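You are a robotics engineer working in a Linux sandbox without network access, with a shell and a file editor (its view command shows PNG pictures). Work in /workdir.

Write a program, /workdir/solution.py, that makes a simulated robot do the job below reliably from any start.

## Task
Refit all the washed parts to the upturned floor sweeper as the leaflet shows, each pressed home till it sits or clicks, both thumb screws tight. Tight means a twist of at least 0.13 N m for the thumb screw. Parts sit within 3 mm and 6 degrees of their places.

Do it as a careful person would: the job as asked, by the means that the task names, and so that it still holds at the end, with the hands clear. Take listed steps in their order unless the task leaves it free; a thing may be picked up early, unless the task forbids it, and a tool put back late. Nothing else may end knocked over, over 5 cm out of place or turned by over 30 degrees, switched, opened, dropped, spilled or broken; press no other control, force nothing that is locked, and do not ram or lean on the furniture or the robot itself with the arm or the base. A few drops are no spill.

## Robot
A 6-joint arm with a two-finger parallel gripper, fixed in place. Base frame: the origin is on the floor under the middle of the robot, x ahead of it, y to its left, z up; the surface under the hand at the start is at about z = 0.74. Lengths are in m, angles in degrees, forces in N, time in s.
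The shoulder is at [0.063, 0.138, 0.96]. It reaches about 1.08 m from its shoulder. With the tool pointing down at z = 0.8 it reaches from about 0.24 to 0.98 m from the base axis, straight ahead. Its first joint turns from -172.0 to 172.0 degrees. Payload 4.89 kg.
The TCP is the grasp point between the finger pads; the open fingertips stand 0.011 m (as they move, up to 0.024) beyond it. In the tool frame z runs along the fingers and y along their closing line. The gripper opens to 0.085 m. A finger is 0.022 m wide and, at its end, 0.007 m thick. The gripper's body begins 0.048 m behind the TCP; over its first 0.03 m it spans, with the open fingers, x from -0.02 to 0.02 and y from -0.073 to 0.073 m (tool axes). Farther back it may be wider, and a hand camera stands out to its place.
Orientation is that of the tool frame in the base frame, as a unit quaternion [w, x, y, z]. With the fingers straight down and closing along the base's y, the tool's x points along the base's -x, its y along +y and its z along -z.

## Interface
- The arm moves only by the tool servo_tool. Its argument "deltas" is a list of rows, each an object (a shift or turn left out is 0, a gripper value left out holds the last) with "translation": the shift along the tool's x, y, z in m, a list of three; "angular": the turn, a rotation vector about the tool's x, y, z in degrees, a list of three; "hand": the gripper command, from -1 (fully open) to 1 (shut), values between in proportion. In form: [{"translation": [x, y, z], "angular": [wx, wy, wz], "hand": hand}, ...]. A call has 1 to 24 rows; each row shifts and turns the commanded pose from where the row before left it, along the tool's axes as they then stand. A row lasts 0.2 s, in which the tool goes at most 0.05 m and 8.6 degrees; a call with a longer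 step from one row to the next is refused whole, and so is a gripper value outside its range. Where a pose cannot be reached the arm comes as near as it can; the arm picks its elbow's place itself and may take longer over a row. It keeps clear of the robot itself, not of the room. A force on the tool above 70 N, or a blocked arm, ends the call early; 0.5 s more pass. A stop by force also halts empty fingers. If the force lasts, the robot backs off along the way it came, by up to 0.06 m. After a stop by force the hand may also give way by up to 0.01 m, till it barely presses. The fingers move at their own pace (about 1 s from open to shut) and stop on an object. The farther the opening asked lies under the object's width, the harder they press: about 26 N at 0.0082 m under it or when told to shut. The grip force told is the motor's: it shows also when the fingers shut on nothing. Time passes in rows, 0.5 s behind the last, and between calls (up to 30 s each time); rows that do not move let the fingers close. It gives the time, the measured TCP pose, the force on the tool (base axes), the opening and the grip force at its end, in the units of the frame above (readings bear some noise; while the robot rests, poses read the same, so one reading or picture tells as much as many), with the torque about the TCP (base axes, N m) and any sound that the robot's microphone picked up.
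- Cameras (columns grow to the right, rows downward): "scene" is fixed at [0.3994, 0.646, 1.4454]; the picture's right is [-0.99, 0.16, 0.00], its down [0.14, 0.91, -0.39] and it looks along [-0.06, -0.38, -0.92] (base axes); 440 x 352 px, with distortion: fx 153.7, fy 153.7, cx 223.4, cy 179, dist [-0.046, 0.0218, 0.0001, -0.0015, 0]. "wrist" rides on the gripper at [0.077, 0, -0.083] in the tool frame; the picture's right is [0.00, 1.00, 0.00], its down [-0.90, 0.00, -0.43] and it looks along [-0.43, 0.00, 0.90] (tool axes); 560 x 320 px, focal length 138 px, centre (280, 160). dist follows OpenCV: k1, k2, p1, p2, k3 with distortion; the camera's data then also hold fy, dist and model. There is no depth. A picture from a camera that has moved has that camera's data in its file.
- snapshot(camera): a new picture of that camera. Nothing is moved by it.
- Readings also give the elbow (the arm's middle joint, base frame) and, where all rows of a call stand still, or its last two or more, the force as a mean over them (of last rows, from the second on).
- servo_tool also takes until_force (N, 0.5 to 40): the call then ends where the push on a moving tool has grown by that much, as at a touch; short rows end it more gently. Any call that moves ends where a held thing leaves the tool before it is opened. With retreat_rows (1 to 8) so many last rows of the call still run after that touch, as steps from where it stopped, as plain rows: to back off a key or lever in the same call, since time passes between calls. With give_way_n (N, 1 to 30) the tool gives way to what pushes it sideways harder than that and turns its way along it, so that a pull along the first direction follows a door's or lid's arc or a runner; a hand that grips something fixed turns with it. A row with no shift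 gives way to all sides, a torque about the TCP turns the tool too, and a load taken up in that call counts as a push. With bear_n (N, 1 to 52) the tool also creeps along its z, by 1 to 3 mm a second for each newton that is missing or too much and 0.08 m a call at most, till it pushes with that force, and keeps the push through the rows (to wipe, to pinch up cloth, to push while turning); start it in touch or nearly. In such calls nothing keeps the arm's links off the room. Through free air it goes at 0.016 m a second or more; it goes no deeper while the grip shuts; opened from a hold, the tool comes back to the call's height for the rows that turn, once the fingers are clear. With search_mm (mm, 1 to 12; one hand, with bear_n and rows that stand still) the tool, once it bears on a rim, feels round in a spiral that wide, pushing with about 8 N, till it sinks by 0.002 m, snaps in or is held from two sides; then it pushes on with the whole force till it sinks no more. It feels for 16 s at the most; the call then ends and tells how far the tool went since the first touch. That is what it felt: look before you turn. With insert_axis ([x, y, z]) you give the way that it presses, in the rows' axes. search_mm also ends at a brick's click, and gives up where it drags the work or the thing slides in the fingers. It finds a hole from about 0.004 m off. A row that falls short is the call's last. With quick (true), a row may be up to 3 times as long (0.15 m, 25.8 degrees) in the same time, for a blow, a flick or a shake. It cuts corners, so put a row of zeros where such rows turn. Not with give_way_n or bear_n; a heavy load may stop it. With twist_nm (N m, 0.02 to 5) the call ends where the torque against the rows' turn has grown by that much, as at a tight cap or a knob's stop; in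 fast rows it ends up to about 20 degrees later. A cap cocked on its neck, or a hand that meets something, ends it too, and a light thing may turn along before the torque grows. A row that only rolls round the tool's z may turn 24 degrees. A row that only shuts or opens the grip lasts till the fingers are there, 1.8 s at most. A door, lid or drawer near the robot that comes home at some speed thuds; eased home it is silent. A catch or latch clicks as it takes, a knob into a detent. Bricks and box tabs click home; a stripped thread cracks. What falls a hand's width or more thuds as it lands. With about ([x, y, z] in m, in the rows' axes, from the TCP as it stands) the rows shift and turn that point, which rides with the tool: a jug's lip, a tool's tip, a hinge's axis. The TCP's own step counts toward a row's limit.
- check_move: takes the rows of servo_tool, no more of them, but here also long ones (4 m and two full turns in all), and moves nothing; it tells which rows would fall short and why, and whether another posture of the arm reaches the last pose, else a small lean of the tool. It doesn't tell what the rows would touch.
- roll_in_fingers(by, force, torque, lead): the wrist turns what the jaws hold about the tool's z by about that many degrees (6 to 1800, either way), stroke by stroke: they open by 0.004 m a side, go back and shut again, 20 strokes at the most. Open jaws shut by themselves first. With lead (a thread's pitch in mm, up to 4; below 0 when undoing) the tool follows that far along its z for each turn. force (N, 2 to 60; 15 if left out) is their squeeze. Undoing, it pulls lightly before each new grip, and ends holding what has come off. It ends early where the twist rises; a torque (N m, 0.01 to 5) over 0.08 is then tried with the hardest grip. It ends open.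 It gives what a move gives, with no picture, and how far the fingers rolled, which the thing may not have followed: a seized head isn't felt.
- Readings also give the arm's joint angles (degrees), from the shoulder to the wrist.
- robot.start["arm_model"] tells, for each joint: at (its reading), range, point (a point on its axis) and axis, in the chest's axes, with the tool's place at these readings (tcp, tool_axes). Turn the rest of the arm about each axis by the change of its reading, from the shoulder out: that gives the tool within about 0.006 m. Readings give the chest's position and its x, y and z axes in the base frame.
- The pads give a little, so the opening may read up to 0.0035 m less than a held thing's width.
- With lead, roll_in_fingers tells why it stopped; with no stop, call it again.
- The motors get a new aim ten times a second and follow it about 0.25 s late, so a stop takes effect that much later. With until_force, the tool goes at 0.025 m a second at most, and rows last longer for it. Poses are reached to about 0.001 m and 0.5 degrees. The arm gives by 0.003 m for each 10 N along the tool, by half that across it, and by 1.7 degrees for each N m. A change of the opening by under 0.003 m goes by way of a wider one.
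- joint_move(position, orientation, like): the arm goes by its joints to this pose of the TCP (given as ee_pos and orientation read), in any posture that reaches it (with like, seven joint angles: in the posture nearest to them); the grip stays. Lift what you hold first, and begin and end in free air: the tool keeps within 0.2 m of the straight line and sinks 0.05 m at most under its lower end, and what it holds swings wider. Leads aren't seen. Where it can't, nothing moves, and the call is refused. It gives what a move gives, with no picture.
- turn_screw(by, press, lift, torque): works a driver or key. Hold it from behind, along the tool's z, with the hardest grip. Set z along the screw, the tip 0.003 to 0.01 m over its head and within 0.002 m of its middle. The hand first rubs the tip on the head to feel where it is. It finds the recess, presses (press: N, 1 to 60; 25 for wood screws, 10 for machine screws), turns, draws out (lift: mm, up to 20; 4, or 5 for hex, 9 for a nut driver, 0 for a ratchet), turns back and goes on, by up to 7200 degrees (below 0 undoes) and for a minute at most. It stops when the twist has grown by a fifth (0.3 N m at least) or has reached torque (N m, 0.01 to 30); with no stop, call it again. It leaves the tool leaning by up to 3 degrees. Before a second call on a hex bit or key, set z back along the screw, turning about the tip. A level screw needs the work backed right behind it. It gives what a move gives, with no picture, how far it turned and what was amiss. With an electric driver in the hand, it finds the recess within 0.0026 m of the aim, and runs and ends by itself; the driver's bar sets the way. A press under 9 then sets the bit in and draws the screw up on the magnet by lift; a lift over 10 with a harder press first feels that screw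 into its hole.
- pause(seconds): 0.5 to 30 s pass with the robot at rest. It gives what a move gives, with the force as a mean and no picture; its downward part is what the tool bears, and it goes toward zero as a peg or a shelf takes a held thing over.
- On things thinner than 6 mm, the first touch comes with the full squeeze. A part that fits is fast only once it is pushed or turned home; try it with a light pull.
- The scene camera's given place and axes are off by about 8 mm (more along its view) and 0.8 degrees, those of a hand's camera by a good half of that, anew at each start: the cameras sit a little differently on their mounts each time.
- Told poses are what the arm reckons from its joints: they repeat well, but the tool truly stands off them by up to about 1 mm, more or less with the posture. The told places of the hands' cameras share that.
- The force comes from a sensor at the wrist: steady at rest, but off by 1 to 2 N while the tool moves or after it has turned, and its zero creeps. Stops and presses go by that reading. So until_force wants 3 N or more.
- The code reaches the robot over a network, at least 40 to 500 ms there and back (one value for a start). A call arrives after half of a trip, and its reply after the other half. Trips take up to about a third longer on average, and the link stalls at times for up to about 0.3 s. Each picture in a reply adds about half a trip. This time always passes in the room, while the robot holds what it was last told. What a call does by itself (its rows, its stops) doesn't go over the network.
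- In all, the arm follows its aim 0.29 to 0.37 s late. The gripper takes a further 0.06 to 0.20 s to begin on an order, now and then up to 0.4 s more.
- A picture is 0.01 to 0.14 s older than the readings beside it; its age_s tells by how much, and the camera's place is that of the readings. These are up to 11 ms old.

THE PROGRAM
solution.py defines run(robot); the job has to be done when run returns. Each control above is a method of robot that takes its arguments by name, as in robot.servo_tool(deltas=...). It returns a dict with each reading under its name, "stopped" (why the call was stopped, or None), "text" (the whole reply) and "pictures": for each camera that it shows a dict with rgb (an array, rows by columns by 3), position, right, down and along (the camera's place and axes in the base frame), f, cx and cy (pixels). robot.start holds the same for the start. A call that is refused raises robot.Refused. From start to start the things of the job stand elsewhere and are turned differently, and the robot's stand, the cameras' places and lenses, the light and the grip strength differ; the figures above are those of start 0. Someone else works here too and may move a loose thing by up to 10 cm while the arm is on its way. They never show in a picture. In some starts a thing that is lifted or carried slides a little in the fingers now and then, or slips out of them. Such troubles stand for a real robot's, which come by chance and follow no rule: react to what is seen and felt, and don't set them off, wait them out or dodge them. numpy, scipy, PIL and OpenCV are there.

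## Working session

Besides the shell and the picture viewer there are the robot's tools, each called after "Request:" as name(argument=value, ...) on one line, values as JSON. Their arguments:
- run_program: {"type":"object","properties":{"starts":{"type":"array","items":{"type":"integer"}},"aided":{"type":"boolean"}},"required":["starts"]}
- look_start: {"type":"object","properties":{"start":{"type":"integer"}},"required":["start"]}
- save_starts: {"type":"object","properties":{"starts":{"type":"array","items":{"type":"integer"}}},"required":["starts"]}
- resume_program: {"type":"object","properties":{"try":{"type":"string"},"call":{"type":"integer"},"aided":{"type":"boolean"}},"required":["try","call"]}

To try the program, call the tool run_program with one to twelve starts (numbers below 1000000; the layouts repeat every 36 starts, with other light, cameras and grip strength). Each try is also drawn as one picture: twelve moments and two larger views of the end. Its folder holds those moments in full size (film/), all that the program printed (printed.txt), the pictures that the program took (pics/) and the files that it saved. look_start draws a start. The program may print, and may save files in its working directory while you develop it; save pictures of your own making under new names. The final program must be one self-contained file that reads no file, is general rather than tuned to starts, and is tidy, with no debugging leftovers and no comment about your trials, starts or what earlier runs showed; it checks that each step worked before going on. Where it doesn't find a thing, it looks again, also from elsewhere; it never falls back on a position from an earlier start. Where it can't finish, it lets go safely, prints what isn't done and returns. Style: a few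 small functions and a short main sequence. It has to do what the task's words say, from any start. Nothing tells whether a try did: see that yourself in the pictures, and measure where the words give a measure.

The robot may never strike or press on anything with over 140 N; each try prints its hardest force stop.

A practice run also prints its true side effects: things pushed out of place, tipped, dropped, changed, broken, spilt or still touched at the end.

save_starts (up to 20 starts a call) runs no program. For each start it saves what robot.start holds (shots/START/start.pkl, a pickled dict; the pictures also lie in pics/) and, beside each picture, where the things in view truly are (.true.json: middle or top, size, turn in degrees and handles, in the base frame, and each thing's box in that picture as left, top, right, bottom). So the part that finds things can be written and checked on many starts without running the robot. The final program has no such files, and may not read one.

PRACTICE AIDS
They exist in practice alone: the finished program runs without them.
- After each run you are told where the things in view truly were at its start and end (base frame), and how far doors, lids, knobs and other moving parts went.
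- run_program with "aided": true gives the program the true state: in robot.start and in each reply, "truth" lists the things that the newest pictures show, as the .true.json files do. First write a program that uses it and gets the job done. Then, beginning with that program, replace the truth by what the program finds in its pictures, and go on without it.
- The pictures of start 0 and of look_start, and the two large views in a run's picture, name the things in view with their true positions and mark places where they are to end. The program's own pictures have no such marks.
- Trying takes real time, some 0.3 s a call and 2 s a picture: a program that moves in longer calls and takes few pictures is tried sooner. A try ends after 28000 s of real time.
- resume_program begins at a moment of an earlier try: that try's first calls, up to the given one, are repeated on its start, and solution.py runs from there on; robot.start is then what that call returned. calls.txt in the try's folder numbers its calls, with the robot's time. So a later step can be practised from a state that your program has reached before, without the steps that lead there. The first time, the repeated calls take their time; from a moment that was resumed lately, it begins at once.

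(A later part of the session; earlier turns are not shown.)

```bash
cd /workdir && cat src/00_head.py src/40_arm.py src/50_bench.py
```

```text
"""Refit the washed parts to the upturned floor sweeper, in the leaflet's order.

Lengths are in mm, angles in degrees, forces in N; poses are 4 x 4 matrices in the base frame.
"""
from collections import namedtuple
from contextlib import suppress
from functools import cached_property, lru_cache
from itertools import product, takewhile

import cv2
import numpy as np
from scipy.spatial import ConvexHull, cKDTree
from scipy.spatial.transform import Rotation

FAR = 1e6
SIDES = (-1, 1)
TABLE_Z = 740.0
PLATE = 62.0  # height of the sweeper's upturned plate over the table
RAMPS = {  # each colour from shade to full light
    'wood': [(14, 9, 4), (40, 30, 17), (110, 87, 59), (200, 165, 120), (205, 185, 155)],
    'steel': [(0, 0, 0), (62, 60, 60), (72, 68, 62), (252, 248, 244)],
    'red': [(30, 1, 0), (90, 11, 7), (160, 46, 40), (220, 72, 66), (246, 126, 117)],
    'orange': [(30, 7, 2), (110, 45, 15), (205, 113, 48), (248, 152, 70)],
    'yellow': [(38, 23, 1), (110, 77, 13), (205, 175, 72), (250, 222, 96)],
    'green': [(5, 18, 2), (29, 69, 22), (57, 109, 52), (108, 202, 109)],
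    'teal': [(2, 16, 16), (23, 67, 66), (50, 110, 110), (80, 190, 190), (170, 230, 230)],
    'blue': [(3, 6, 18), (14, 33, 68), (50, 92, 165), (126, 160, 215)],
}
COLOURS = list(RAMPS) + ['black', 'white']  # the dark and the light end of steel
# ---------------------------------------------------------------- the arm

DOWN = pose(ry=180)
AXIS = np.array([60.0, 0.0, 960.0])  # where the first two joints' axes meet
UPPER_ARM, FOREARM, WRIST_SIDE, WRIST_OUT, WRIST_TO_TCP = 425.0, 392.0, 134.0, 100.0, 242.0


class Trouble(Exception):
    """Something didn't work."""


def bearing_of(point):
    return np.degrees(np.arctan2(point[1] - AXIS[1], point[0] - AXIS[0]))


def split(T):
    """A tool pose as its place, its lean (a level rotation vector) and its spin relative to the arm."""
    lean = swing((0, 0, -1), T[:3, 2])
    yaw = yaw_of(pose(0, 0, 0, *-lean) @ T @ DOWN)
    return np.r_[T[:3, 3], lean[:2], wrap(yaw - bearing_of(T[:3, 3]) + 13)]


def join(x, y, z, lean_x, lean_y, spin):
    return pose(x, y, z, lean_x, lean_y) @ pose(rz=spin + bearing_of((x, y)) - 13) @ DOWN


def between(A, B, step=45.0, turn=7.0):
    """Poses from after A up to B, along which the last joint doesn't wind up."""
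    a, b = split(A), split(B)
    swing = abs(b[5] - a[5] + bearing_of(b) - bearing_of(a)) + norm(b[3:5] - a[3:5])
    count = int(max(norm(b[:3] - a[:3]) / step, swing / turn)) + 1
    yaws = np.linspace(a[5] + bearing_of(a), b[5] + bearing_of(b), count + 1)
    return [join(*p[:5], yaw - bearing_of(p)) for p, yaw in zip(np.linspace(a, b, count + 1), yaws)][1:]


def wrist_points(T):
    """Points along the axes of the wrist and forearm with the tool at T, or None if T is out of easy reach."""
    wrist = T[:3, 3] - WRIST_TO_TCP * T[:3, 2] - AXIS
    if norm(wrist[:2]) < 250:
        return None
    first = np.arctan2(wrist[1], wrist[0]) - np.arcsin(WRIST_SIDE / norm(wrist[:2]))
    side = np.array([-np.sin(first), np.cos(first), 0])
    out = unit(np.cross(T[:3, 2], side))
    end = wrist - WRIST_OUT * out - WRIST_SIDE * side
    span = norm(end)
    if not 150 < span < UPPER_ARM + FOREARM - 8 or out @ T[:3, 0] > 0.96 or abs(split(T)[5]) > 172:
        return None
    along = (UPPER_ARM ** 2 - FOREARM ** 2 + span ** 2) / (2 * span)
    elbow = (end * along + np.cross(end, side) * np.sqrt(UPPER_ARM ** 2 - along ** 2)) / span
    bend = wrist - WRIST_OUT * out
    links = [(wrist + 140 * T[:3, 2], wrist - 25 * T[:3, 2]), (wrist, bend - 25 * out), (bend, end - 25 * side),
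             (end + 50 * unit(end - elbow), (end + elbow) / 2)]
    return AXIS + np.vstack([np.linspace(a, b, 7) for a, b in links])


class Arm:
    """The robot's controls in terms of poses, with its latest readings."""

    def __init__(self, robot):
        self.robot, self.lens, self.heard = robot, Lens(), ''
        self.read(robot.start)

    def read(self, reply):
        w, x, y, z = reply['orientation']
        self.T = pose(*1000 * np.array(reply['ee_pos']), *Rotation.from_quat([x, y, z, w]).as_rotvec(degrees=True))
        self.aim, self.opening = self.T, 1000 * reply['grip_width']
        self.heard += str(reply.get('heard', ''))

    def call(self, control, **arguments):
        """Work one of the robot's controls; gives why it was stopped, or None."""
        try:
            reply = control(**arguments)
        except self.robot.Refused as refusal:
            raise Trouble(refusal) from None
        self.read(reply)
        return reply['stopped']

    def follow(self, poses, opening=None, **options):
        """Run through the poses; gives why a feeling move ended early, or None."""
        for first in range(0, len(poses), 24):
            batch = poses[first:first + 24]
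            steps = [inv(A) @ B for A, B in zip([self.aim] + batch, batch)]
            rows = [{'translation': (step[:3, 3] / 1000).tolist(), 'angular': turn_of(step).tolist()} for step in steps]
            if opening is not None:
                rows[0]['hand'] = float(np.clip(1 - opening / 42.5, -1, 1))
            stopped = self.call(self.robot.servo_tool, deltas=rows, **options)
            if stopped and 'left the tool' in stopped:
                raise Trouble('it slipped out of the fingers')
            if stopped and not options:
                raise Trouble(stopped)
            if stopped or 'bear_n' in options:
                return stopped
            lag = inv(batch[-1]) @ self.T
            self.aim = batch[-1] @ pose(*0.4 * lag[:3, 3], *0.4 * turn_of(lag)) if norm(lag[:3, 3]) < 5 else self.T
        return None

    def go(self, T, opening=None, step=45.0, **options):
        return self.follow(between(self.aim, T, step) + [T], opening, **options)

    def feel(self, T, force, step=3.0):
        """Creep to T; gives whether a push of this force stopped the hand."""
        way = (T - self.aim)[:3, 3]
        stopped = self.go(T, step=max(step, norm(way) / 22), until_force=force)
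        if stopped:
            self.aim = shifted(T, *unit(way) * (unit(way) @ (self.T - T)[:3, 3]))
        return bool(stopped)

    def grip(self, opening):
        self.follow([self.aim] * 2, opening)

    def look(self):
        return View(self.robot.snapshot(camera='wrist')['pictures']['wrist'], self.lens, self.T, self.opening)
# ---------------------------------------------------------------- the bench: what stands where

SNUG = 0.03  # slack for a pose that is known to be level and on the table


class Part:
    def __init__(self, kind, T, score=1.0):
        if kind == 'roller':
            T = pose(*T[:3, 3], rz=yaw_of(T)) @ pose(ry=-np.degrees(np.arcsin(T[2, 0])))
        self.kind, self.shape, self.T, self.score = kind, SHAPES[kind], T, score
        self.fitted, self.pressed, self.grip, self.failed, self.moves = False, False, None, [], 0

    @property
    def centre(self):
        return apply(self.T, self.shape.middle)

    def resembles(self, other):
        return self.kind == other.kind and norm(self.centre - other.centre) < 20 and self.T[:3, 2] @ other.T[:3, 2] > 0.85

    def overlaps(self, other):
        return 'tray' not in (self.kind, other.kind) and any(
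            (a.shape.distance(a.T, apply(b.T, b.shape.points[::5])) < 4).mean() > 0.3 for a, b in ((self, other), (other, self)))


class Bench:
    """The arm and the things around it."""

    def __init__(self, robot):
        self.arm, self.parts, self.table = Arm(robot), [], pose(rz=-90)
        self.hunches = []  # what looked somewhat like a part
        self.ghosts = []  # parts that proved not to lie as they seemed to
        self.upset = set()  # the kinds of which one has been dropped, pushed or turned
        self.sweeper = self.leaflet = self.outline = self.held = self.in_hand = None

    def fixtures(self):
        return [(SWEEPER, self.sweeper), (LEAFLET, self.leaflet)]

    def near(self, point, reach, but=None):
        """The shapes and poses of the parts within reach of a point."""
        return [(p.shape, p.T) for p in self.parts if p is not but and norm(p.T[:3, 3] - point) < reach + p.shape.radius]

    def aloft(self, points):
        """How far points stay from the table and the sweeper's body."""
        body = np.maximum(BODY.distance(self.sweeper, points), -HOLLOWS.distance(self.sweeper, points))
        return np.minimum(body, points[:, 2] - TABLE_Z)

    def room(self, shape, T, but=None):
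        """How far a shape at pose T stays from the table, the sweeper, the leaflet and the parts."""
        points = apply(T, shape.points)
        points = points[points[:, 2] < TABLE_Z + 125]
        gaps = [[25.0], self.aloft(points)]
        for other, place in [(LEAFLET, self.leaflet)] + self.near(T[:3, 3], shape.radius, but):
            gaps += [other.distance(place, points), shape.distance(T, apply(place, other.corners))]
        return np.concatenate(gaps).min()

    def load(self):
        """Points all over the hand and what it holds, in the tool's frame."""
        held = [apply(self.in_hand, self.held.shape.corners)] if self.held else []
        return np.vstack([hand_shape(70).points[::3], WRIST.points[::2]] + held)

    def off_leaflet(self, points):
        across, up, before = apply(inv(self.leaflet @ SHEET), points).T
        return norm(np.c_[abs(across) - 210, up - 300, before].clip(0)).min()

    def allows(self, T):
        """Whether the arm reaches a pose with its links clear of everything and the hand clear of the leaflet."""
        wrist = wrist_points(T)
        if wrist is None or self.leaflet is None:
            return wrist is not None
        low = wrist[3:][wrist[3:, 2] < TABLE_Z + 150]
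        if len(low) and np.min([self.aloft(low)] + [shape.distance(P, low) for shape, P in self.near(AXIS, FAR, self.held)]) < 52:
            return False
        return self.off_leaflet(wrist) > 52 and self.off_leaflet(apply(T, self.load())) > 6

    def clears(self, T):
        """Whether the hand and what it holds pass over the parts."""
        loads = [(self.held.shape, T @ self.in_hand)] if self.held else []
        return all(self.room(shape, place, self.held) > 2 for shape, place in loads + [(hand_shape(85), T)])

    def route(self, A, B):
        """Poses from A to B that rise over the parts and go round the leaflet."""
        if norm(split(A) - split(B)) < 15:
            return between(A, B) + [B]
        ceiling = 18 + max([TABLE_Z + PLATE + 10] + [apply(p.T, p.shape.corners)[:, 2].max() for p in self.parts if p is not self.held])
        back = -(self.table if self.leaflet is None else self.leaflet)[:2, 1]
        for ways_in in sorted(product(range(0, 400, 70), repeat=2), key=sum):
            a, b = (shifted(T, *by * back, max(0, ceiling - apply(T, self.load())[:, 2].min())) for T, by in zip((A, B), ways_in))
            up, over, down = ([] if np.allclose(P, Q) else between(P, Q, 30 if self.held else 45) for P, Q in ((A, a), (a, b), (b, B)))
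            slanting = (up if ways_in[0] else []) + (down if ways_in[1] else [])
            if all(map(self.allows, (up + over + down)[1:])) and all(map(self.clears, slanting)):
                return up + [a] + over + [b] + down + [B]
        raise Trouble('no way round the leaflet')

    def travel(self, T, opening=85):
        self.arm.follow(self.route(self.arm.aim, T), opening)

    def look_from(self, x, y, height, spin, lean=0.0):
        """A picture from over this spot, or from as near to it as the arm may go."""
        out = pose(rz=bearing_of((x, y)))[:2, :2]
        dodges = sorted(grid(range(0, -600, -20), range(-75, 76, 25), range(-40, 41, 20)), key=norm)
        poses = (join(*(x, y) + out @ by[:2], TABLE_Z + height, *-lean * out[:, 1], spin + by[2]) for by in dodges)
        self.travel(next(filter(self.allows, poses), self.arm.aim))
        return self.arm.look()

    def find_sweeper(self):
        """Find the sweeper and the leaflet, and learn the hand camera's mount and tint on the sweeper's plate."""
        arm, pictures = self.arm, self.arm.robot.start['pictures']
        ahead = np.array([480, 250, TABLE_Z + PLATE])
        hints = [match_pattern(sweeper_pattern(), [view], ahead, 400, range(0, 360, 15), 14)
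                 for view in (View(pictures['scene'], Lens()), View(pictures['wrist'], arm.lens, arm.T))]
        spots = [T[:3, 3] for _, T in sorted(hints, key=lambda hint: -hint[0])]
        for spot in spots + [apply(pose(rz=a), (600, 0, ahead[2])) for a in (40, 15, -10, 65)]:
            views = [self.look_from(*spot[:2], 260, 13)]
            score, T = match_pattern(sweeper_pattern(), views, spot, 180, range(0, 360, 15), 12)
            if score > 0.58:
                break
        else:
            raise Trouble('the sweeper is nowhere to be seen')
        x, y = T[:2, 3]
        out = pose(x, y, TABLE_Z, rz=bearing_of((x, y)) - 90)
        leaning = self.look_from(*apply(out, (0, -30, 0))[:2], 210, 13, 35)
        for spin, height, back, lean in ((-110, 150, 25, 0), (13, 110, 30, 18), (130, 150, 25, 0), (70, 115, -10, -15)):
            arm.go(join(x, y, TABLE_Z + height, 0, 0, spin) @ pose(-back, ry=-lean))
            views.append(arm.look())
        arm.lens.tint = tint_of(T, views)
        slack = (10, 10, 0.01, 0.01, 0.01, 5)
        T, _ = fit_edges(SWEEPER, T, views, slack, (10, 8, 5, 3), lens=arm.lens)
        bare = join(*apply(T, (-70, -35, tip_depth(0))), 0, 0, 70)
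        arm.go(shifted(bare, z=15), 0)
        if arm.feel(shifted(bare, z=-15), 4, 1.5):
            T[2, 3] = arm.T[2, 3] - tip_depth(0)
        self.sweeper, _ = fit_edges(SWEEPER, T, views, slack, (3, 2, 2), lens=arm.lens)
        log('sweeper', vec(self.sweeper), vec(arm.lens.mount), arm.lens.tint)
        yaws = yaw_of(out) + np.arange(-45, 46, 9)
        self.leaflet = match_pattern(leaflet_pattern(), [leaning], apply(out, (0, 250, 0)), 220, yaws, 14)[1]
        self.table = out @ pose(rz=wrap(yaw_of(self.leaflet) - yaw_of(out)) / 2)

    def track(self, view, others=()):
        """Update the sweeper's pose, and that of the fitted parts, from a view."""
        fitted = [part for part in self.parts if part.fitted]
        shape, slack = assembly(len(fitted)), (5, 5, 0.05, 0.01, 0.01, 2)
        T, share = fit_edges(shape, self.sweeper, [view], slack, (3, 2, 1.5), others)
        if share < 0.45:
            moved_to = match_pattern(sweeper_pattern(), [view], T[:3, 3], 120, yaw_of(T) + np.arange(-45, 46, 9), 8)[1]
            fits = [fit_edges(shape, start, [view], slack, (14, 9, 5, 3, 2, 1.5), others) for start in (self.sweeper, moved_to)]
            T, share = max((T, share + 0.1), *fits, key=lambda fit: fit[1])
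        log('track', share, vec(inv(self.sweeper) @ T))
        for part in fitted:
            part.T = T @ inv(self.sweeper) @ part.T
        self.sweeper = T

    def floor(self, kind, points):
        """These points, brought to the height at which a part would rest there: on the sweeper, the tray or the table."""
        points = points * (1, 1, 0) + (0, 0, TABLE_Z)
        stands = [(SWEEPER, self.sweeper, PLATE)] + [(p.shape, p.T, IN_TRAY.get(kind, 20)) for p in self.parts if p.kind == 'tray']
        points[..., 2] += np.max([height * (shape.distance(T, points + (0, 0, 10)) < 0) for shape, T, height in stands], 0)
        return points

    def on_sweeper(self, part):
        return self.floor(part.kind, part.centre)[2] == TABLE_Z + PLATE

    def oddness(self, part):
        """What speaks against a find: it is sunk into something, refuted, large yet tipped over, or a mere white bar."""
        sunk = max(0, -3 - self.aloft(apply(part.T, part.shape.points)).min())
        steadiness = min((part.shape.reach / 140) ** 2, 0.04 if part.kind in self.upset else 0.18)
        return 0.04 * sunk + 0.15 * sum(map(part.resembles, self.ghosts)) + steadiness * (1 - part.T[2, 2]) + 0.3 * (part.kind == 'wiper')

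    def check(self, kind, T, views, but=None):
        """The part that the views show near pose T, resting or propped up by something, with a score that tells how surely."""
        shape, fits = SHAPES[kind], [Part(kind, T, 0.0)]
        others = self.fixtures() + self.near(T[:3, 3], shape.radius + 20, but)
        views = best_views(shape, T, views, self.fixtures())
        for start, give in [(shape.settled(T, self.floor(kind, apply(T, shape.middle))[2]), SNUG), (T, 6.0)][:len(views)]:
            if give == SNUG or any(other.distance(place, apply(T, shape.points)).min() < 2 for other, place in others):
                P, share = fit_edges(shape, start, views, (10, 10, give, give, give, 15), (6, 4, 2, 1.5) if give == SNUG else (3, 2, 1.5), others)
                by_colours, by_edges = likeness(shape, P, views, others)
                score = (share + by_colours) / 2 + 3 * (by_edges - 0.3)
                fits.append(Part(kind, P, score - 0.2 * (give > SNUG) - self.oddness(Part(kind, P))))
        return max(fits, key=lambda part: part.score)

    def plan(self, views, but=None):
        plan, known = Plan(views, [(LEAFLET, self.leaflet)]), [(MOUTHS, self.sweeper)] + self.near(AXIS, FAR, but)
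        plan.explain(BODY, self.sweeper, known)
        for shape, T in known:
            plan.explain(shape, T)
        return plan

    def recheck(self, part, views):
        """Update a loose part's pose from new views; gives whether it's still there."""
        guesses = self.plan(views, part).guesses(part.kind, self.floor(part.kind, part.centre), 1 + (part.kind in self.upset))
        fits = [self.check(part.kind, T, views, part) for _, T in [(0, part.T)] + guesses]
        seen = max(fits, key=lambda fit: fit.score + 0.05 * (fit is fits[0]))
        log('recheck', part.kind, seen.score, vec(inv(part.T) @ seen.T), truth(self, part.kind, seen.T))
        part.score = seen.score  # log
        if seen.score < (0.3 if self.on_sweeper(seen) else 0.5):
            return False
        part.T = seen.T
        return True

    def missing(self):
        kinds = [step[0] for step in STEPS] + ['tray']
        return [kind for kind in SHAPES if kinds.count(kind) > sum(part.kind == kind for part in self.parts)]

    def spot(self, views, frame, width, depth):
        """Add the missing parts that the views show within so far of a frame's origin."""
        plan, xs, ys = self.plan(views), np.arange(-width, width, CELL), np.arange(-depth, depth, CELL)
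        cells = apply(shifted(frame, z=TABLE_Z - frame[2, 3]), grid(xs, ys, [0])).reshape(len(xs), len(ys), 3)
        self.outline = plan.table_outline(cells) if self.outline is None else self.outline
        mask = np.reshape([cv2.pointPolygonTest(self.outline, (x, y), True) > 10 for x, y, _ in cells.reshape(-1, 3)], cells.shape[:2])
        for effort, count, least in ((0, 3, 1.0), (0, 14, 0.85), (1, 6, 0.7), (2, 2, 0.65)):
            found = []
            for kind in self.missing():
                points = plan.blobs(SHAPES[kind], self.floor(kind, cells), mask, count)
                guesses = sorted([guess for point in points for guess in plan.guesses(kind, point, effort)], key=lambda g: -g[0])
                found += [self.check(kind, T, views) for _, T in guesses[:2 * count + 4 * effort]]
            for part in sorted(found, key=lambda p: -p.score):
                if part.score > least and part.kind in self.missing() and not any(map(part.overlaps, self.parts)):
                    log('found', effort, part.kind, part.score, vec(part.T), truth(self, part.kind, part.T))
                    self.parts.append(part)
                    plan.explain(part.shape, part.T)
            self.hunches += [part for part in found if 0.2 < part.score < least]

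    def survey(self, shift=0.0):
        """Look the table over for the missing parts."""
        right = [(90, -130, 0), (380, -50, -90), (400, 190, -90), (330, 330, 90), (330, 70, 90)]
        views = [self.look_from(*apply(self.table, (x + shift, y, 0))[:2], 210, 13 + spin)
                 for x, y, spin in [(-x, y, -spin) for x, y, spin in right[::-1]] + right]
        self.leaflet, _ = fit_edges(LEAFLET, self.leaflet, views, (10, 10, SNUG, SNUG, SNUG, 4), (6, 4, 2), [(SWEEPER, self.sweeper)])
        self.spot(views, self.table @ pose(y=90), 660, 400)

    def search(self, point):
        """Look afresh at the loose parts round a point, and for those that are missing."""
        over = pose(*point, rz=bearing_of(point))
        views = [self.look_from(*apply(over, (x, y, 0))[:2], 190, 13 + spin) for x, y, spin in ((10, -20, 80), (-10, 0, 0), (10, 20, -80))]
        for part in [p for p in self.parts if not p.fitted and p.kind != 'tray' and norm((p.centre - point)[:2]) < 120]:
            if not self.recheck(part, views):
                self.parts.remove(part)
        self.spot(views, over, 260, 260)
        self.hunches = [hunch for hunch in self.hunches if norm((hunch.centre - point)[:2]) > 40]

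    def loose(self, kind):
        """The nearest loose part of this kind. If none is known, look closely at what resembled one, then all over again."""
        for tries in range(10):
            parts = [part for part in self.parts if part.kind == kind and not part.fitted]
            hunches = [hunch for hunch in self.hunches if hunch.kind == kind and not any(map(hunch.overlaps, self.parts))]
            if parts:
                return min(parts, key=lambda part: norm(part.centre - AXIS))
            if tries in (2, 5):
                self.survey(50 * (-1) ** tries)
            elif hunches:
                self.search(max(hunches, key=lambda hunch: hunch.score).centre)
        raise Trouble(f'no {kind} is to be seen')

    def freedom(self, part, points):
        """How far these spots on the table are from all other things, from the table's edge and from the end of easy reach."""
        points = points * (1, 1, 0) + (0, 0, TABLE_Z + 8)
        return np.min([shape.distance(T, points) for shape, T in self.near(AXIS, FAR, part)] + [
            BODY.distance(self.sweeper, points) - 20, LEAFLET.distance(self.leaflet, points) - 40, 900 - norm((points - AXIS)[:, :2]),
            [cv2.pointPolygonTest(self.outline, tuple(point[:2]), True) for point in points]], 0)

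    def free_spots(self, part):
        """Spots on the table, to either side of the sweeper, with room for this part and the hand."""
        points = apply(self.table, grid(np.arange(-480, 481, 20), np.arange(-200, 201, 20), [0]))
        merit = self.freedom(part, points).clip(max=part.shape.radius + 60) - 0.03 * norm(points - part.centre)
        return [half[m.argmax()] for half, m in zip(np.array_split(points, 2), np.array_split(merit, 2))]
```

```bash
cd /workdir && cat src/10_geometry.py src/20_models.py; cat dev/log.py dev/heavy.py
```

```text
# ---------------------------------------------------------------- poses

def pose(x=0.0, y=0.0, z=0.0, rx=0.0, ry=0.0, rz=0.0):
    """A 4 x 4 pose from a shift (mm) and a rotation vector (degrees)."""
    T = np.eye(4)
    T[:3, :3] = cv2.Rodrigues(np.radians([rx, ry, rz], dtype=float))[0]
    T[:3, 3] = x, y, z
    return T


def inv(T):
    return np.linalg.inv(T)


def apply(T, points):
    return np.asarray(points, float) @ T[:3, :3].T + T[:3, 3]


def shifted(T, x=0.0, y=0.0, z=0.0):
    return pose(x, y, z) @ T


def swing(a, b):
    """The rotation vector of the least turn from direction a to direction b."""
    axis = np.cross(a, b)
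    return unit(axis) * np.degrees(np.arctan2(norm(axis), np.dot(a, b)))


def turn_of(T):
    return Rotation.from_matrix(T[:3, :3]).as_rotvec(degrees=True)


def yaw_of(T):
    return np.degrees(np.arctan2(T[1, 0], T[0, 0]))


def wrap(angle, period=360.0):
    return (angle + period / 2) % period - period / 2


def norm(v):
    return np.linalg.norm(v, axis=-1)


def unit(v):
    return v / np.maximum(norm(v), 1e-12)[..., None]


# ---------------------------------------------------------------- shapes

def prism(outline, lo, hi, colour, axis=2):
    """A convex outline drawn out along an axis: (near face, far face, colour)."""
    ends = [np.insert(np.array(outline, float), axis, at, axis=1) for at in (lo, hi)]
    return ends[0], ends[1], colour


def box(w, d, lo, hi, colour, x=0.0, y=0.0):
    return prism([(x + i * w / 2, y + j * d / 2) for i, j in ((1, 1), (-1, 1), (-1, -1), (1, -1))], lo, hi, colour)


def block(w, d, lo, hi, cut, colour):
    """A box with its upright edges cut off."""
    half = [(w / 2, cut - d / 2), (w / 2, d / 2 - cut), (w / 2 - cut, d / 2), (cut - w / 2, d / 2)]
    return prism(half + [(-x, -y) for x, y in half], lo, hi, colour)


def arc(radius, a=0.0, b=0.0, half=False):
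    t = np.linspace(0, np.pi, 13) if half else np.linspace(0, 2 * np.pi, 24 if radius < 50 else 96, endpoint=False)
    return np.c_[a + radius * np.cos(t), b + radius * np.sin(t)]


def moved(T, solid):
    return apply(T, solid[0]), apply(T, solid[1]), solid[2]


class Shape:
    """A union of coloured prisms, with points spread along the edges of all but the first `blunt` ones."""

    def __init__(self, *solids, spacing=2.0, most=99, blunt=0, holed=False):
        self.prisms, self.holed = solids, holed
        self.solids = [np.vstack(s[:2]) for s in solids]
        self.corners = np.vstack(self.solids)
        self.colours = np.array([COLOURS.index(s[2]) for s in solids])
        self.middle = np.average([s.mean(0) for s in self.solids], 0, [ConvexHull(s).volume for s in self.solids])
        self.radius, self.reach = norm(self.corners).max(), norm(self.corners - self.middle).max()
        planes, self.first, edges = [], [], []
        for near, far, _ in solids:
            up = unit(far[0] - near[0])
            sides = unit(np.cross(np.roll(near, -1, 0) - near, up))
            sides *= np.sign(sides[0] @ (near[0] - near.mean(0)))
            self.first.append(len(planes))
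            planes += [(*n, n @ p) for n, p in [(-up, near[0]), (up, far[0]), *zip(sides, near)]]
            for i, side in enumerate(sides):
                j = (i + 1) % len(sides)
                for a, b, other in ((near[i], near[j], -up), (far[i], far[j], up), (near[i], far[i], sides[i - 1])):
                    count = min(max(1, int(norm(b - a) / spacing) - 1), most) * (len(self.first) > blunt)
                    edges += [(a + (b - a) * (k + 1) / (count + 1), unit(b - a), side, other) for k in range(count)]
        self.planes = np.array(planes)
        self.points, self.tangents, self.face_a, self.face_b = np.array(edges).transpose(1, 0, 2)

    def cast(self, T, rays):
        """Depth, colour and face at which camera rays meet the shape, whose pose before the camera is T."""
        normals = self.planes[:, :3] @ T[:3, :3].T
        slope = rays @ normals.T + 1e-12
        depth = (self.planes[:, 3] + normals @ T[:3, 3]) / slope
        enter = np.maximum.reduceat(np.where(slope < 0, depth, 0), self.first, axis=1)
        leave = np.minimum.reduceat(np.where(slope > 0, depth, FAR), self.first, axis=1)
        hit = np.where(enter < leave, enter, FAR)
        nearest = hit.min(1)
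        faces = self.planes[(depth == nearest[:, None]).argmax(1), :3]
        return nearest, np.where(nearest < FAR, self.colours[hit.argmin(1)], -1), faces

    def screen(self, T, rays):
        """The depth beyond which the shape hides things; the black of a holed shape hides nothing."""
        depth, colours, _ = self.cast(T, rays)
        return np.where(self.holed & (colours == COLOURS.index('black')), FAR, depth)

    def distance(self, T, points):
        """A lower bound for each point's distance from the shape at pose T; below 0 inside."""
        over = apply(inv(T), points) @ self.planes[:, :3].T - self.planes[:, 3]
        return np.maximum.reduceat(over, self.first, axis=-1).min(-1)

    def settled(self, T, floor):
        """The pose in which the shape comes to rest on a level floor when it is let go at T."""
        faces, down = ConvexHull(self.corners - self.middle).equations, -T[2, :3]
        for _ in range(4):
            down = faces[(faces[:, :3] @ down / faces[:, 3]).argmin(), :3]
        centre = apply(T, self.middle)
        T = pose(*centre, *swing(T[:3, :3] @ down, (0, 0, -1))) @ pose(*-centre) @ T
        return shifted(T, z=floor - apply(T, self.corners)[:, 2].min())


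def tip_depth(opening):
    """How far the fingertips stand beyond the TCP at this opening."""
    return np.sqrt(57.15 ** 2 - (opening / 2 - 5.4) ** 2) - 32.8


@lru_cache(maxsize=None)
def hand_shape(opening):
    tip, half = tip_depth(opening), opening / 2
    finger = [(half, tip), (half + 7, tip), (half + 15, tip - 17), (half + 15, tip - 38), (half, tip - 38)]
    knuckle = [(half, tip - 17), (half + 15, tip - 17), (half + 35, tip - 38), (half, tip - 44)]
    link = [(half + 35, tip - 38), (75, -70), (0, -70), (half - 2, tip - 44)]
    return Shape(box(76, 150, -90, -46, 'black'), *[
        prism([(s * y, z) for y, z in outline], -width / 2, width / 2, 'black', 0)
        for s in SIDES for outline, width in ((finger, 22), (knuckle, 27), (link, 40))], spacing=6.0)
# ---------------------------------------------------------------- the things of the job

POCKETS = [  # width, length, x, y, depth
    (111, 51, 0, 102, 32), (119, 13, 0, 63, 9), (178, 60, 0, 16, 18), (32, 76, 118, 16, 28), (32, 76, -118, 16, 28),
    (69, 38, 0, -62, 25), (31, 31, 0, -121, 14), (6, 6, 64, -62, 20), (6, 6, -64, -62, 20)]
WELLS = [(136, 44, 0, 16, 40), (17, 29, 79.5, 16, 30), (17, 29, -79.5, 16, 30)]
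MOUTHS = Shape(*[box(w, d, 0, 0.01, 'black', x, y) for w, d, x, y, _ in POCKETS], spacing=FAR)
SWEEPER = Shape(prism(arc(147.8), -PLATE, 0, 'white'), *MOUTHS.prisms, spacing=3.0, holed=True)
BODY = Shape(prism(arc(150), -PLATE, 0, 'white'), *[box(6, 6, 0, 10, 'white', s * 84, -106) for s in SIDES], spacing=FAR)
HOLLOWS = Shape(*[box(w, d, -depth, 500, 'black', x, y) for w, d, x, y, depth in POCKETS + WELLS], spacing=FAR)
WRIST = Shape(box(70, 50, -110, -68, 'black', x=63), prism(arc(44)[::2], -190, -90, 'black'), spacing=8.0)  # with its camera
SHEET = pose(z=5, rx=60)  # the sheet in the frame of the leaflet's stand
LEAFLET = Shape(moved(SHEET, box(420, 300, -2, 0, 'white', y=150)), box(420, 193, 0, 4, 'white', y=94.5),
                prism([(2, 4), (120, 208), (170, 4)], -130, 130, 'white', 0), spacing=6.0)
LEAFLET_PICTURES = [(u, v, 31) for u in (-161, -80, 0, 81, 161) for v in (128, 216)] + [
    (-161, 43, 31), (-40, 49, 40), (120, 45, 34)]

SHAPES = {
    'bearing': Shape(box(16, 28, 0, 14, 'yellow'), *[
        prism([(s * 14, 14), (s * 14, 28), (s * 7.5, 28), (s * 4.5, 24), (s * 4.5, 14)], -8, 8, 'yellow', 0)
        for s in SIDES], spacing=1.5),
    'roller': Shape(prism(arc(15.6), -62, 62, 'orange', 0), *[solid for s in SIDES for solid in (
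        prism(arc(17), s * 62, s * 66, 'orange', 0), prism(arc(4)[::3], s * 66, s * 86, 'steel', 0))], most=7),
    'guard': Shape(*[solid for s in SIDES for solid in (
        box(192, 14.5, 8, 12, 'black', y=s * 28.75), box(27, 43, 8, 12, 'black', x=s * 82.5),
        box(177, 8, 0, 8, 'black', y=s * 25.5), box(19.5, 43, 0, 8, 'black', x=s * 78.75),
        box(12, 24, 12, 26, 'orange', x=s * 82))], spacing=3.0),
    'wiper': Shape(box(118, 12, 0, 9, 'white'), box(114, 4, 9, 26, 'white')),
    'cup': Shape(box(3, 44, 3, 30, 'teal'), box(104, 44, 0, 3, 'teal'), box(104, 44, 3, 3.01, 'wood'), *[solid for s in SIDES for solid in (
        box(110, 3, 0, 44, 'teal', y=s * 23.5), box(3, 44, 0, 44, 'teal', x=s * 53.5))], spacing=3.0),
    'battery': Shape(block(68, 37, 0, 37, 2.5, 'green'), box(56, 26, 37, 37.01, 'white')),
    'filter': Shape(box(48.6, 42, 0, 19, 'yellow'), box(42.6, 36, 19, 19.01, 'white'), box(12, 18, 19.01, 35, 'yellow')),
    'lid': Shape(box(110, 50, 5, 13, 'teal'), box(103, 43, 0, 5, 'teal')),
    'cover': Shape(box(76, 45, 0, 15, 'black'), *[solid for s in SIDES for solid in (
        box(36, 22, 0, 4, 'black', x=s * 56), prism(arc(4, s * 64), 4, 4.01, 'wood'))]),
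    'screw': Shape(prism(arc(11.9), 20, 32, 'red'), prism(arc(6.5)[::2], 13, 20, 'red'), prism(arc(2.5)[::3], 0, 13, 'steel')),
    'caster': Shape(block(30, 30, 0, 25, 1.6, 'white'), prism(arc(12.2, 0, 30), -7, 7, 'black', 0),
                    prism(arc(7.4, 0, 30), -7.2, 7.2, 'white', 0), spacing=1.5),
    'wheel': Shape(box(31, 75, 0, 30, 'blue'), prism(arc(28, 0, 30, True), -9, 9, 'black', 0),
                   prism(arc(18.4, 0, 30, True), -9.2, 9.2, 'white', 0)),
    'brush': Shape(prism(arc(11), 0, 16, 'green'), *[
        moved(pose(rz=a) @ pose(z=7.3, ry=-22), solid) for a in (30, 150, 270) for solid in (
            box(12, 4, -2, 2, 'green', x=15), prism([(21, -1.8), (37, -3.5), (37, 3.5), (21, 1.8)], -0.6, 0.6, 'black'))],
        prism(arc(3.6)[::2], -0.01, 0, 'black')),
    'tray': Shape(box(200, 88, 0, 20, 'white'), box(172, 46, 20, 20.01, 'wood', y=19.5), spacing=3.0),
}
IN_TRAY = {'roller': 5.3, 'screw': 4, 'tray': 0}  # how high things lie in the roller's tray, where that isn't its top

PINCHES = {  # where the pads take each kind of part, the best first: sideways offset, height, turn about z, width
    'bearing': [(3.5, 24.5, 0, 28), (-3.5, 24.5, 0, 28), (0, 14, 0, 28), (0, 10, 90, 16)],
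    'roller': [(0, 1, 0, 34)],
    'guard': [(0, 11.5, 0, 72), (40, 11.5, 0, 72), (-40, 11.5, 0, 72)],
    'wiper': [(0, 19, 0, 4), (0, 6, 0, 12)],
    'cup': [(0, 38, 0, 50), (0, 22, 0, 50), (0, 10, 0, 50)],
    'battery': [(0, 30, 0, 37), (0, 30, 90, 68), (0, 18, 0, 37), (0, 18, 90, 68)],
    'filter': [(0, 28, 90, 12), (0, 28, 0, 18)] + [(by, 12, *across) for by in (0, -17, 17) for across in ((0, 42), (90, 48.6))],
    'lid': [(0, 10, 0, 50), (0, 0.5, 0, 50)],
    'cover': [(0, 8, 0, 45), (0, 11.5, 90, 76), (0, 2.5, 0, 45)],
    'screw': [(0, 26.5, turn + 7.5, 24) for turn in range(0, 180, 15)],
    'caster': [(0, 20, 90, 30), (0, 20, 0, 30)],
    'wheel': [(0, 25, 90, 31), (0, 24, 0, 75)],
    'brush': [(7.7, 9, turn, 23.5) for turn in (30, 150, 270)],
}
TURNS = {'screw': 15, 'brush': 120}  # the turn after which a part looks the same, where that isn't 180
FLAT = ('lid', 'cover')
CLICKING = ('guard', 'wiper', 'cup', 'lid', 'caster', 'wheel', 'brush')

# A step gives the part's place on the plate; the heights over that place at which the part first meets the sweeper (entry)
# and is safely guided (inside); and how high (top) and where along its length (presses) it is pressed.
Step = namedtuple('Step', 'kind place entry inside top presses')
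STEPS = [  # in the leaflet's order
    *[Step('bearing', (s * 79.5, 16, -30), 30, 8, 28.3, [-s * 3.5]) for s in SIDES],
    Step('roller', (0, 16, -12), 29, 9, 16.6, [0]),
    Step('guard', (0, 16, -8), 8, 5, 26, [-82, 82]),
    Step('wiper', (0, 63, -8), 8, 5, 26, [0]),
    Step('cup', (0, 102, -32), 32, 26, 30, [0]),
    Step('battery', (0, -62, -26), 26, 20, 37, [0]),
    *[Step('filter', (s * 26.6, 102, -28), 40, 15, 35, [0]) for s in SIDES],
    Step('lid', (0, 102, 8), 5, 2.8, 13.3, [0]),
    Step('cover', (0, -62, 0), 11, 6, 15, [0]),
    *[Step('screw', (s * 64, -62, -9), 13, 7.3, 32, [0]) for s in SIDES],
    Step('caster', (0, -121, -12), 12, 8, 42.8, [0]),
    *[Step('wheel', (s * 118, 16, -28), 28, 22, 59, [0]) for s in SIDES],
    *[Step('brush', (s * 84, -106, 0), 10, 6, 16.2, [0]) for s in SIDES]]


@lru_cache(maxsize=None)
def attitudes(kind, by_hand=False):
    """The ways in which a part can rest on a floor, upright first, with its middle over the origin.

    By hand it can also be stood on end or, if it's flat, on an edge from which it tips onto its foot.
    """
    shape, ways = SHAPES[kind], {}
    tips = [0] if kind in ('roller', 'tray') else (0, 180, 90, 60, 125)
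    poses = [shape.settled(pose(rx=tip) @ pose(rz=turn), 0) for tip, turn in product(tips, (0, 90, 180))]
    if by_hand and kind in FLAT:
        poses = [T for T in poses if abs(T[2, 2]) > 0.9] + [pose(ry=s * 68) @ pose(rz=-PINCHES[kind][0][2]) for s in SIDES]
    for T in poses:
        heights = apply(T, shape.corners)[:, 2]
        if np.ptp(heights) < (160 if by_hand else 21 + 1.5 * shape.corners[:, 2].max()):
            ways.setdefault((round(4 * T[2, 2]), round(np.ptp(heights))), shifted(T, *-apply(T, shape.middle)[:2], -heights.min()))
    return list(ways.values())


@lru_cache(maxsize=None)
def tumbles(kind):
    """Rotation vectors, some 20 degrees apart, of all the ways in which a part can be turned."""
    leans = 20 * grid(range(-9, 10), range(-9, 10))
    return [turn_of(pose(0, 0, 0, *lean) @ pose(rx=flip) @ pose(rz=spin))
            for lean, flip, spin in product(leans[norm(leans) < 91], (0, 180), range(0, TURNS.get(kind, 180), 20))]


@lru_cache(maxsize=1)
def assembly(count):
    """The sweeper as it looks after so many steps. Its rounded rim gives no sharp edge."""
    parts = [moved(pose(*step.place), solid) for step in STEPS[:count] for solid in SHAPES[step.kind].prisms]
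    return Shape(*SWEEPER.prisms, *parts, spacing=3.0, most=16, blunt=1)
import pickle,time,os
np.set_printoptions(precision=2,suppress=True,linewidth=200)
def vec(T): return np.r_[T[:3,3],turn_of(T)]
_LOG=open('log.txt','a') if 'runs' in os.getcwd() else None
def log(*a):
    print(*[round(float(x),2) if isinstance(x,(float,np.floating)) else x for x in a],file=_LOG,flush=True)
class Spy:
    def __init__(s,robot): s.r=robot; s.start=robot.start; s.Refused=robot.Refused; s.n=0; s.rng=np.random.default_rng(int(sum(p['rgb'].sum() for k,p in robot.start.get('pictures',{}).items() if k=='wrist'))); s.t0=time.time(); s.last=robot.start; s.truth=robot.start.get('truth')
    def __getattr__(s,name):
        def f(**k):
            if QUICK and name=='roll_in_fingers': k['by']=300
            drop=name=='servo_tool' and len(k)==1 and len(k['deltas'])>9 and s.last['gripper_force']>10 and s.last['grip_width']>.002 and s.rng.random()<DROP
            if drop: k['deltas']=k['deltas'][:int(len(k['deltas'])*min(1,s.rng.uniform(.15,1.02)))][:23]+[{'hand':1-(s.last['grip_width']*1000+5)/42.5}]
            r=getattr(s.r,name)(**k); s.n+=1
            if drop: r=s.r.servo_tool(deltas=[{'hand':1}]); s.n+=1; r['stopped']='DROP: left the tool'
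            if QUICK and name=='roll_in_fingers': r['stopped']='torque asked for'
            if name=='snapshot':
                s.truth=r.get('truth')
                pickle.dump(dict(pic=r['pictures'][k['camera']],truth=s.truth,last={a:b for a,b in s.last.items() if a not in('pictures','truth')}),open(f'v{s.n:03d}.pkl','wb')); log(f'  #{s.n} snap t={time.time()-s.t0:.0f}')
            else:
                s.last=r
                extra={a:b for a,b in r.items() if a not in('stopped','text','clock','ee_pos','orientation','force','moment','grip_width','gripper_force','joint angles','elbow','pictures','truth','chest position','chest axes') and not a.startswith(('joints allow','stop','mean force'))}
                log(f'  #{s.n}',name[:5],len(k.get('deltas',())),{a:(np.round(b,2).tolist()) for a,b in k.items() if a!='deltas'} or '','p',np.array(r['ee_pos'])*1000,'F',np.array(r['force']).round(1),'w',round(r['grip_width']*1000,1),'g',r['gripper_force'],(r['stopped'] or '').split('; the commanded')[0].replace('stopped in row ','STOP').replace(': the force on the tool changed by as much as was asked',''),extra or '')
            return r
        return f
TN={'bearing':'roller bearing','roller':'brush roller','battery':'battery pack','cover':'battery cover','filter':'pleated filter','wheel':'wheel unit','brush':'corner brush','screw':'thumb screw','guard':'roller guard','wiper':'wiper strip','caster':'front caster','cup':'dust cup','lid':'dust cup lid','tray':'roller holder'}
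def truth(bench,kind,T):
    ts=[t for t in bench.arm.robot.truth or [] if t['name']==TN[kind]]
    if not ts: return ''
    t=min(ts,key=lambda t:norm(np.array(t['centre'])*1000-T[:3,3]))
    return f"TRUE {apply(inv(T),np.array(t['centre'])*1000).round(1)} yaw {wrap(t['yaw']-yaw_of(T),180):.1f} tilt {t['tilt']} foot {t['foot_top_z'][0]*1000-802:.0f}"
def keep(b):
    pickle.dump(dict(parts=[(p.kind,p.T,p.score,p.fitted) for p in b.parts],sweeper=b.sweeper,leaflet=b.leaflet,table=b.table,outline=b.outline,mount=b.arm.lens.mount,tint=b.arm.lens.tint,n=b.arm.robot.n),open(f'state{b.arm.robot.n:03d}.pkl','wb'))
def note(b,tag,**k): pickle.dump(k,open(f'{tag}{b.arm.robot.n:03d}.pkl','wb'))
def final(b):
    ts={}
    for spin in (13,100):
        b.look_from(*b.sweeper[:2,3],170,spin)
        for t in b.arm.robot.truth or []: ts[(t['name'],tuple(np.round(t['centre'],2)))]=t
    pickle.dump(list(ts.values()),open('final.pkl','wb'))
QUICK=True; DROP=0.15
NEEDS={'bearing':('roller','guard'),'roller':('guard',),'cup':('filter','lid'),'filter':('lid',),'battery':('cover','screw'),'cover':('screw',)}
def run(robot):
    robot=Spy(robot); bench=Bench(robot)
    bench.find_sweeper(); bench.survey(); log('missing',bench.missing())
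    for step in list(STEPS):
        if step not in STEPS: continue
        keep(bench)
        try: refit(bench,step)
        except Trouble as t:
            _print('FAILED',t); log('FAILED',t); stand_clear(bench)
            i=STEPS.index(step); STEPS[i:]=[s for s in STEPS[i:] if s.kind not in (step.kind,*NEEDS.get(step.kind,()))]; assembly.cache_clear()
    stand_clear(bench); final(bench)
_print=print
def print(*a,**k):
    if 'file' in k: _print(*a,**k)
QUICK=True; DROP=0.25
```

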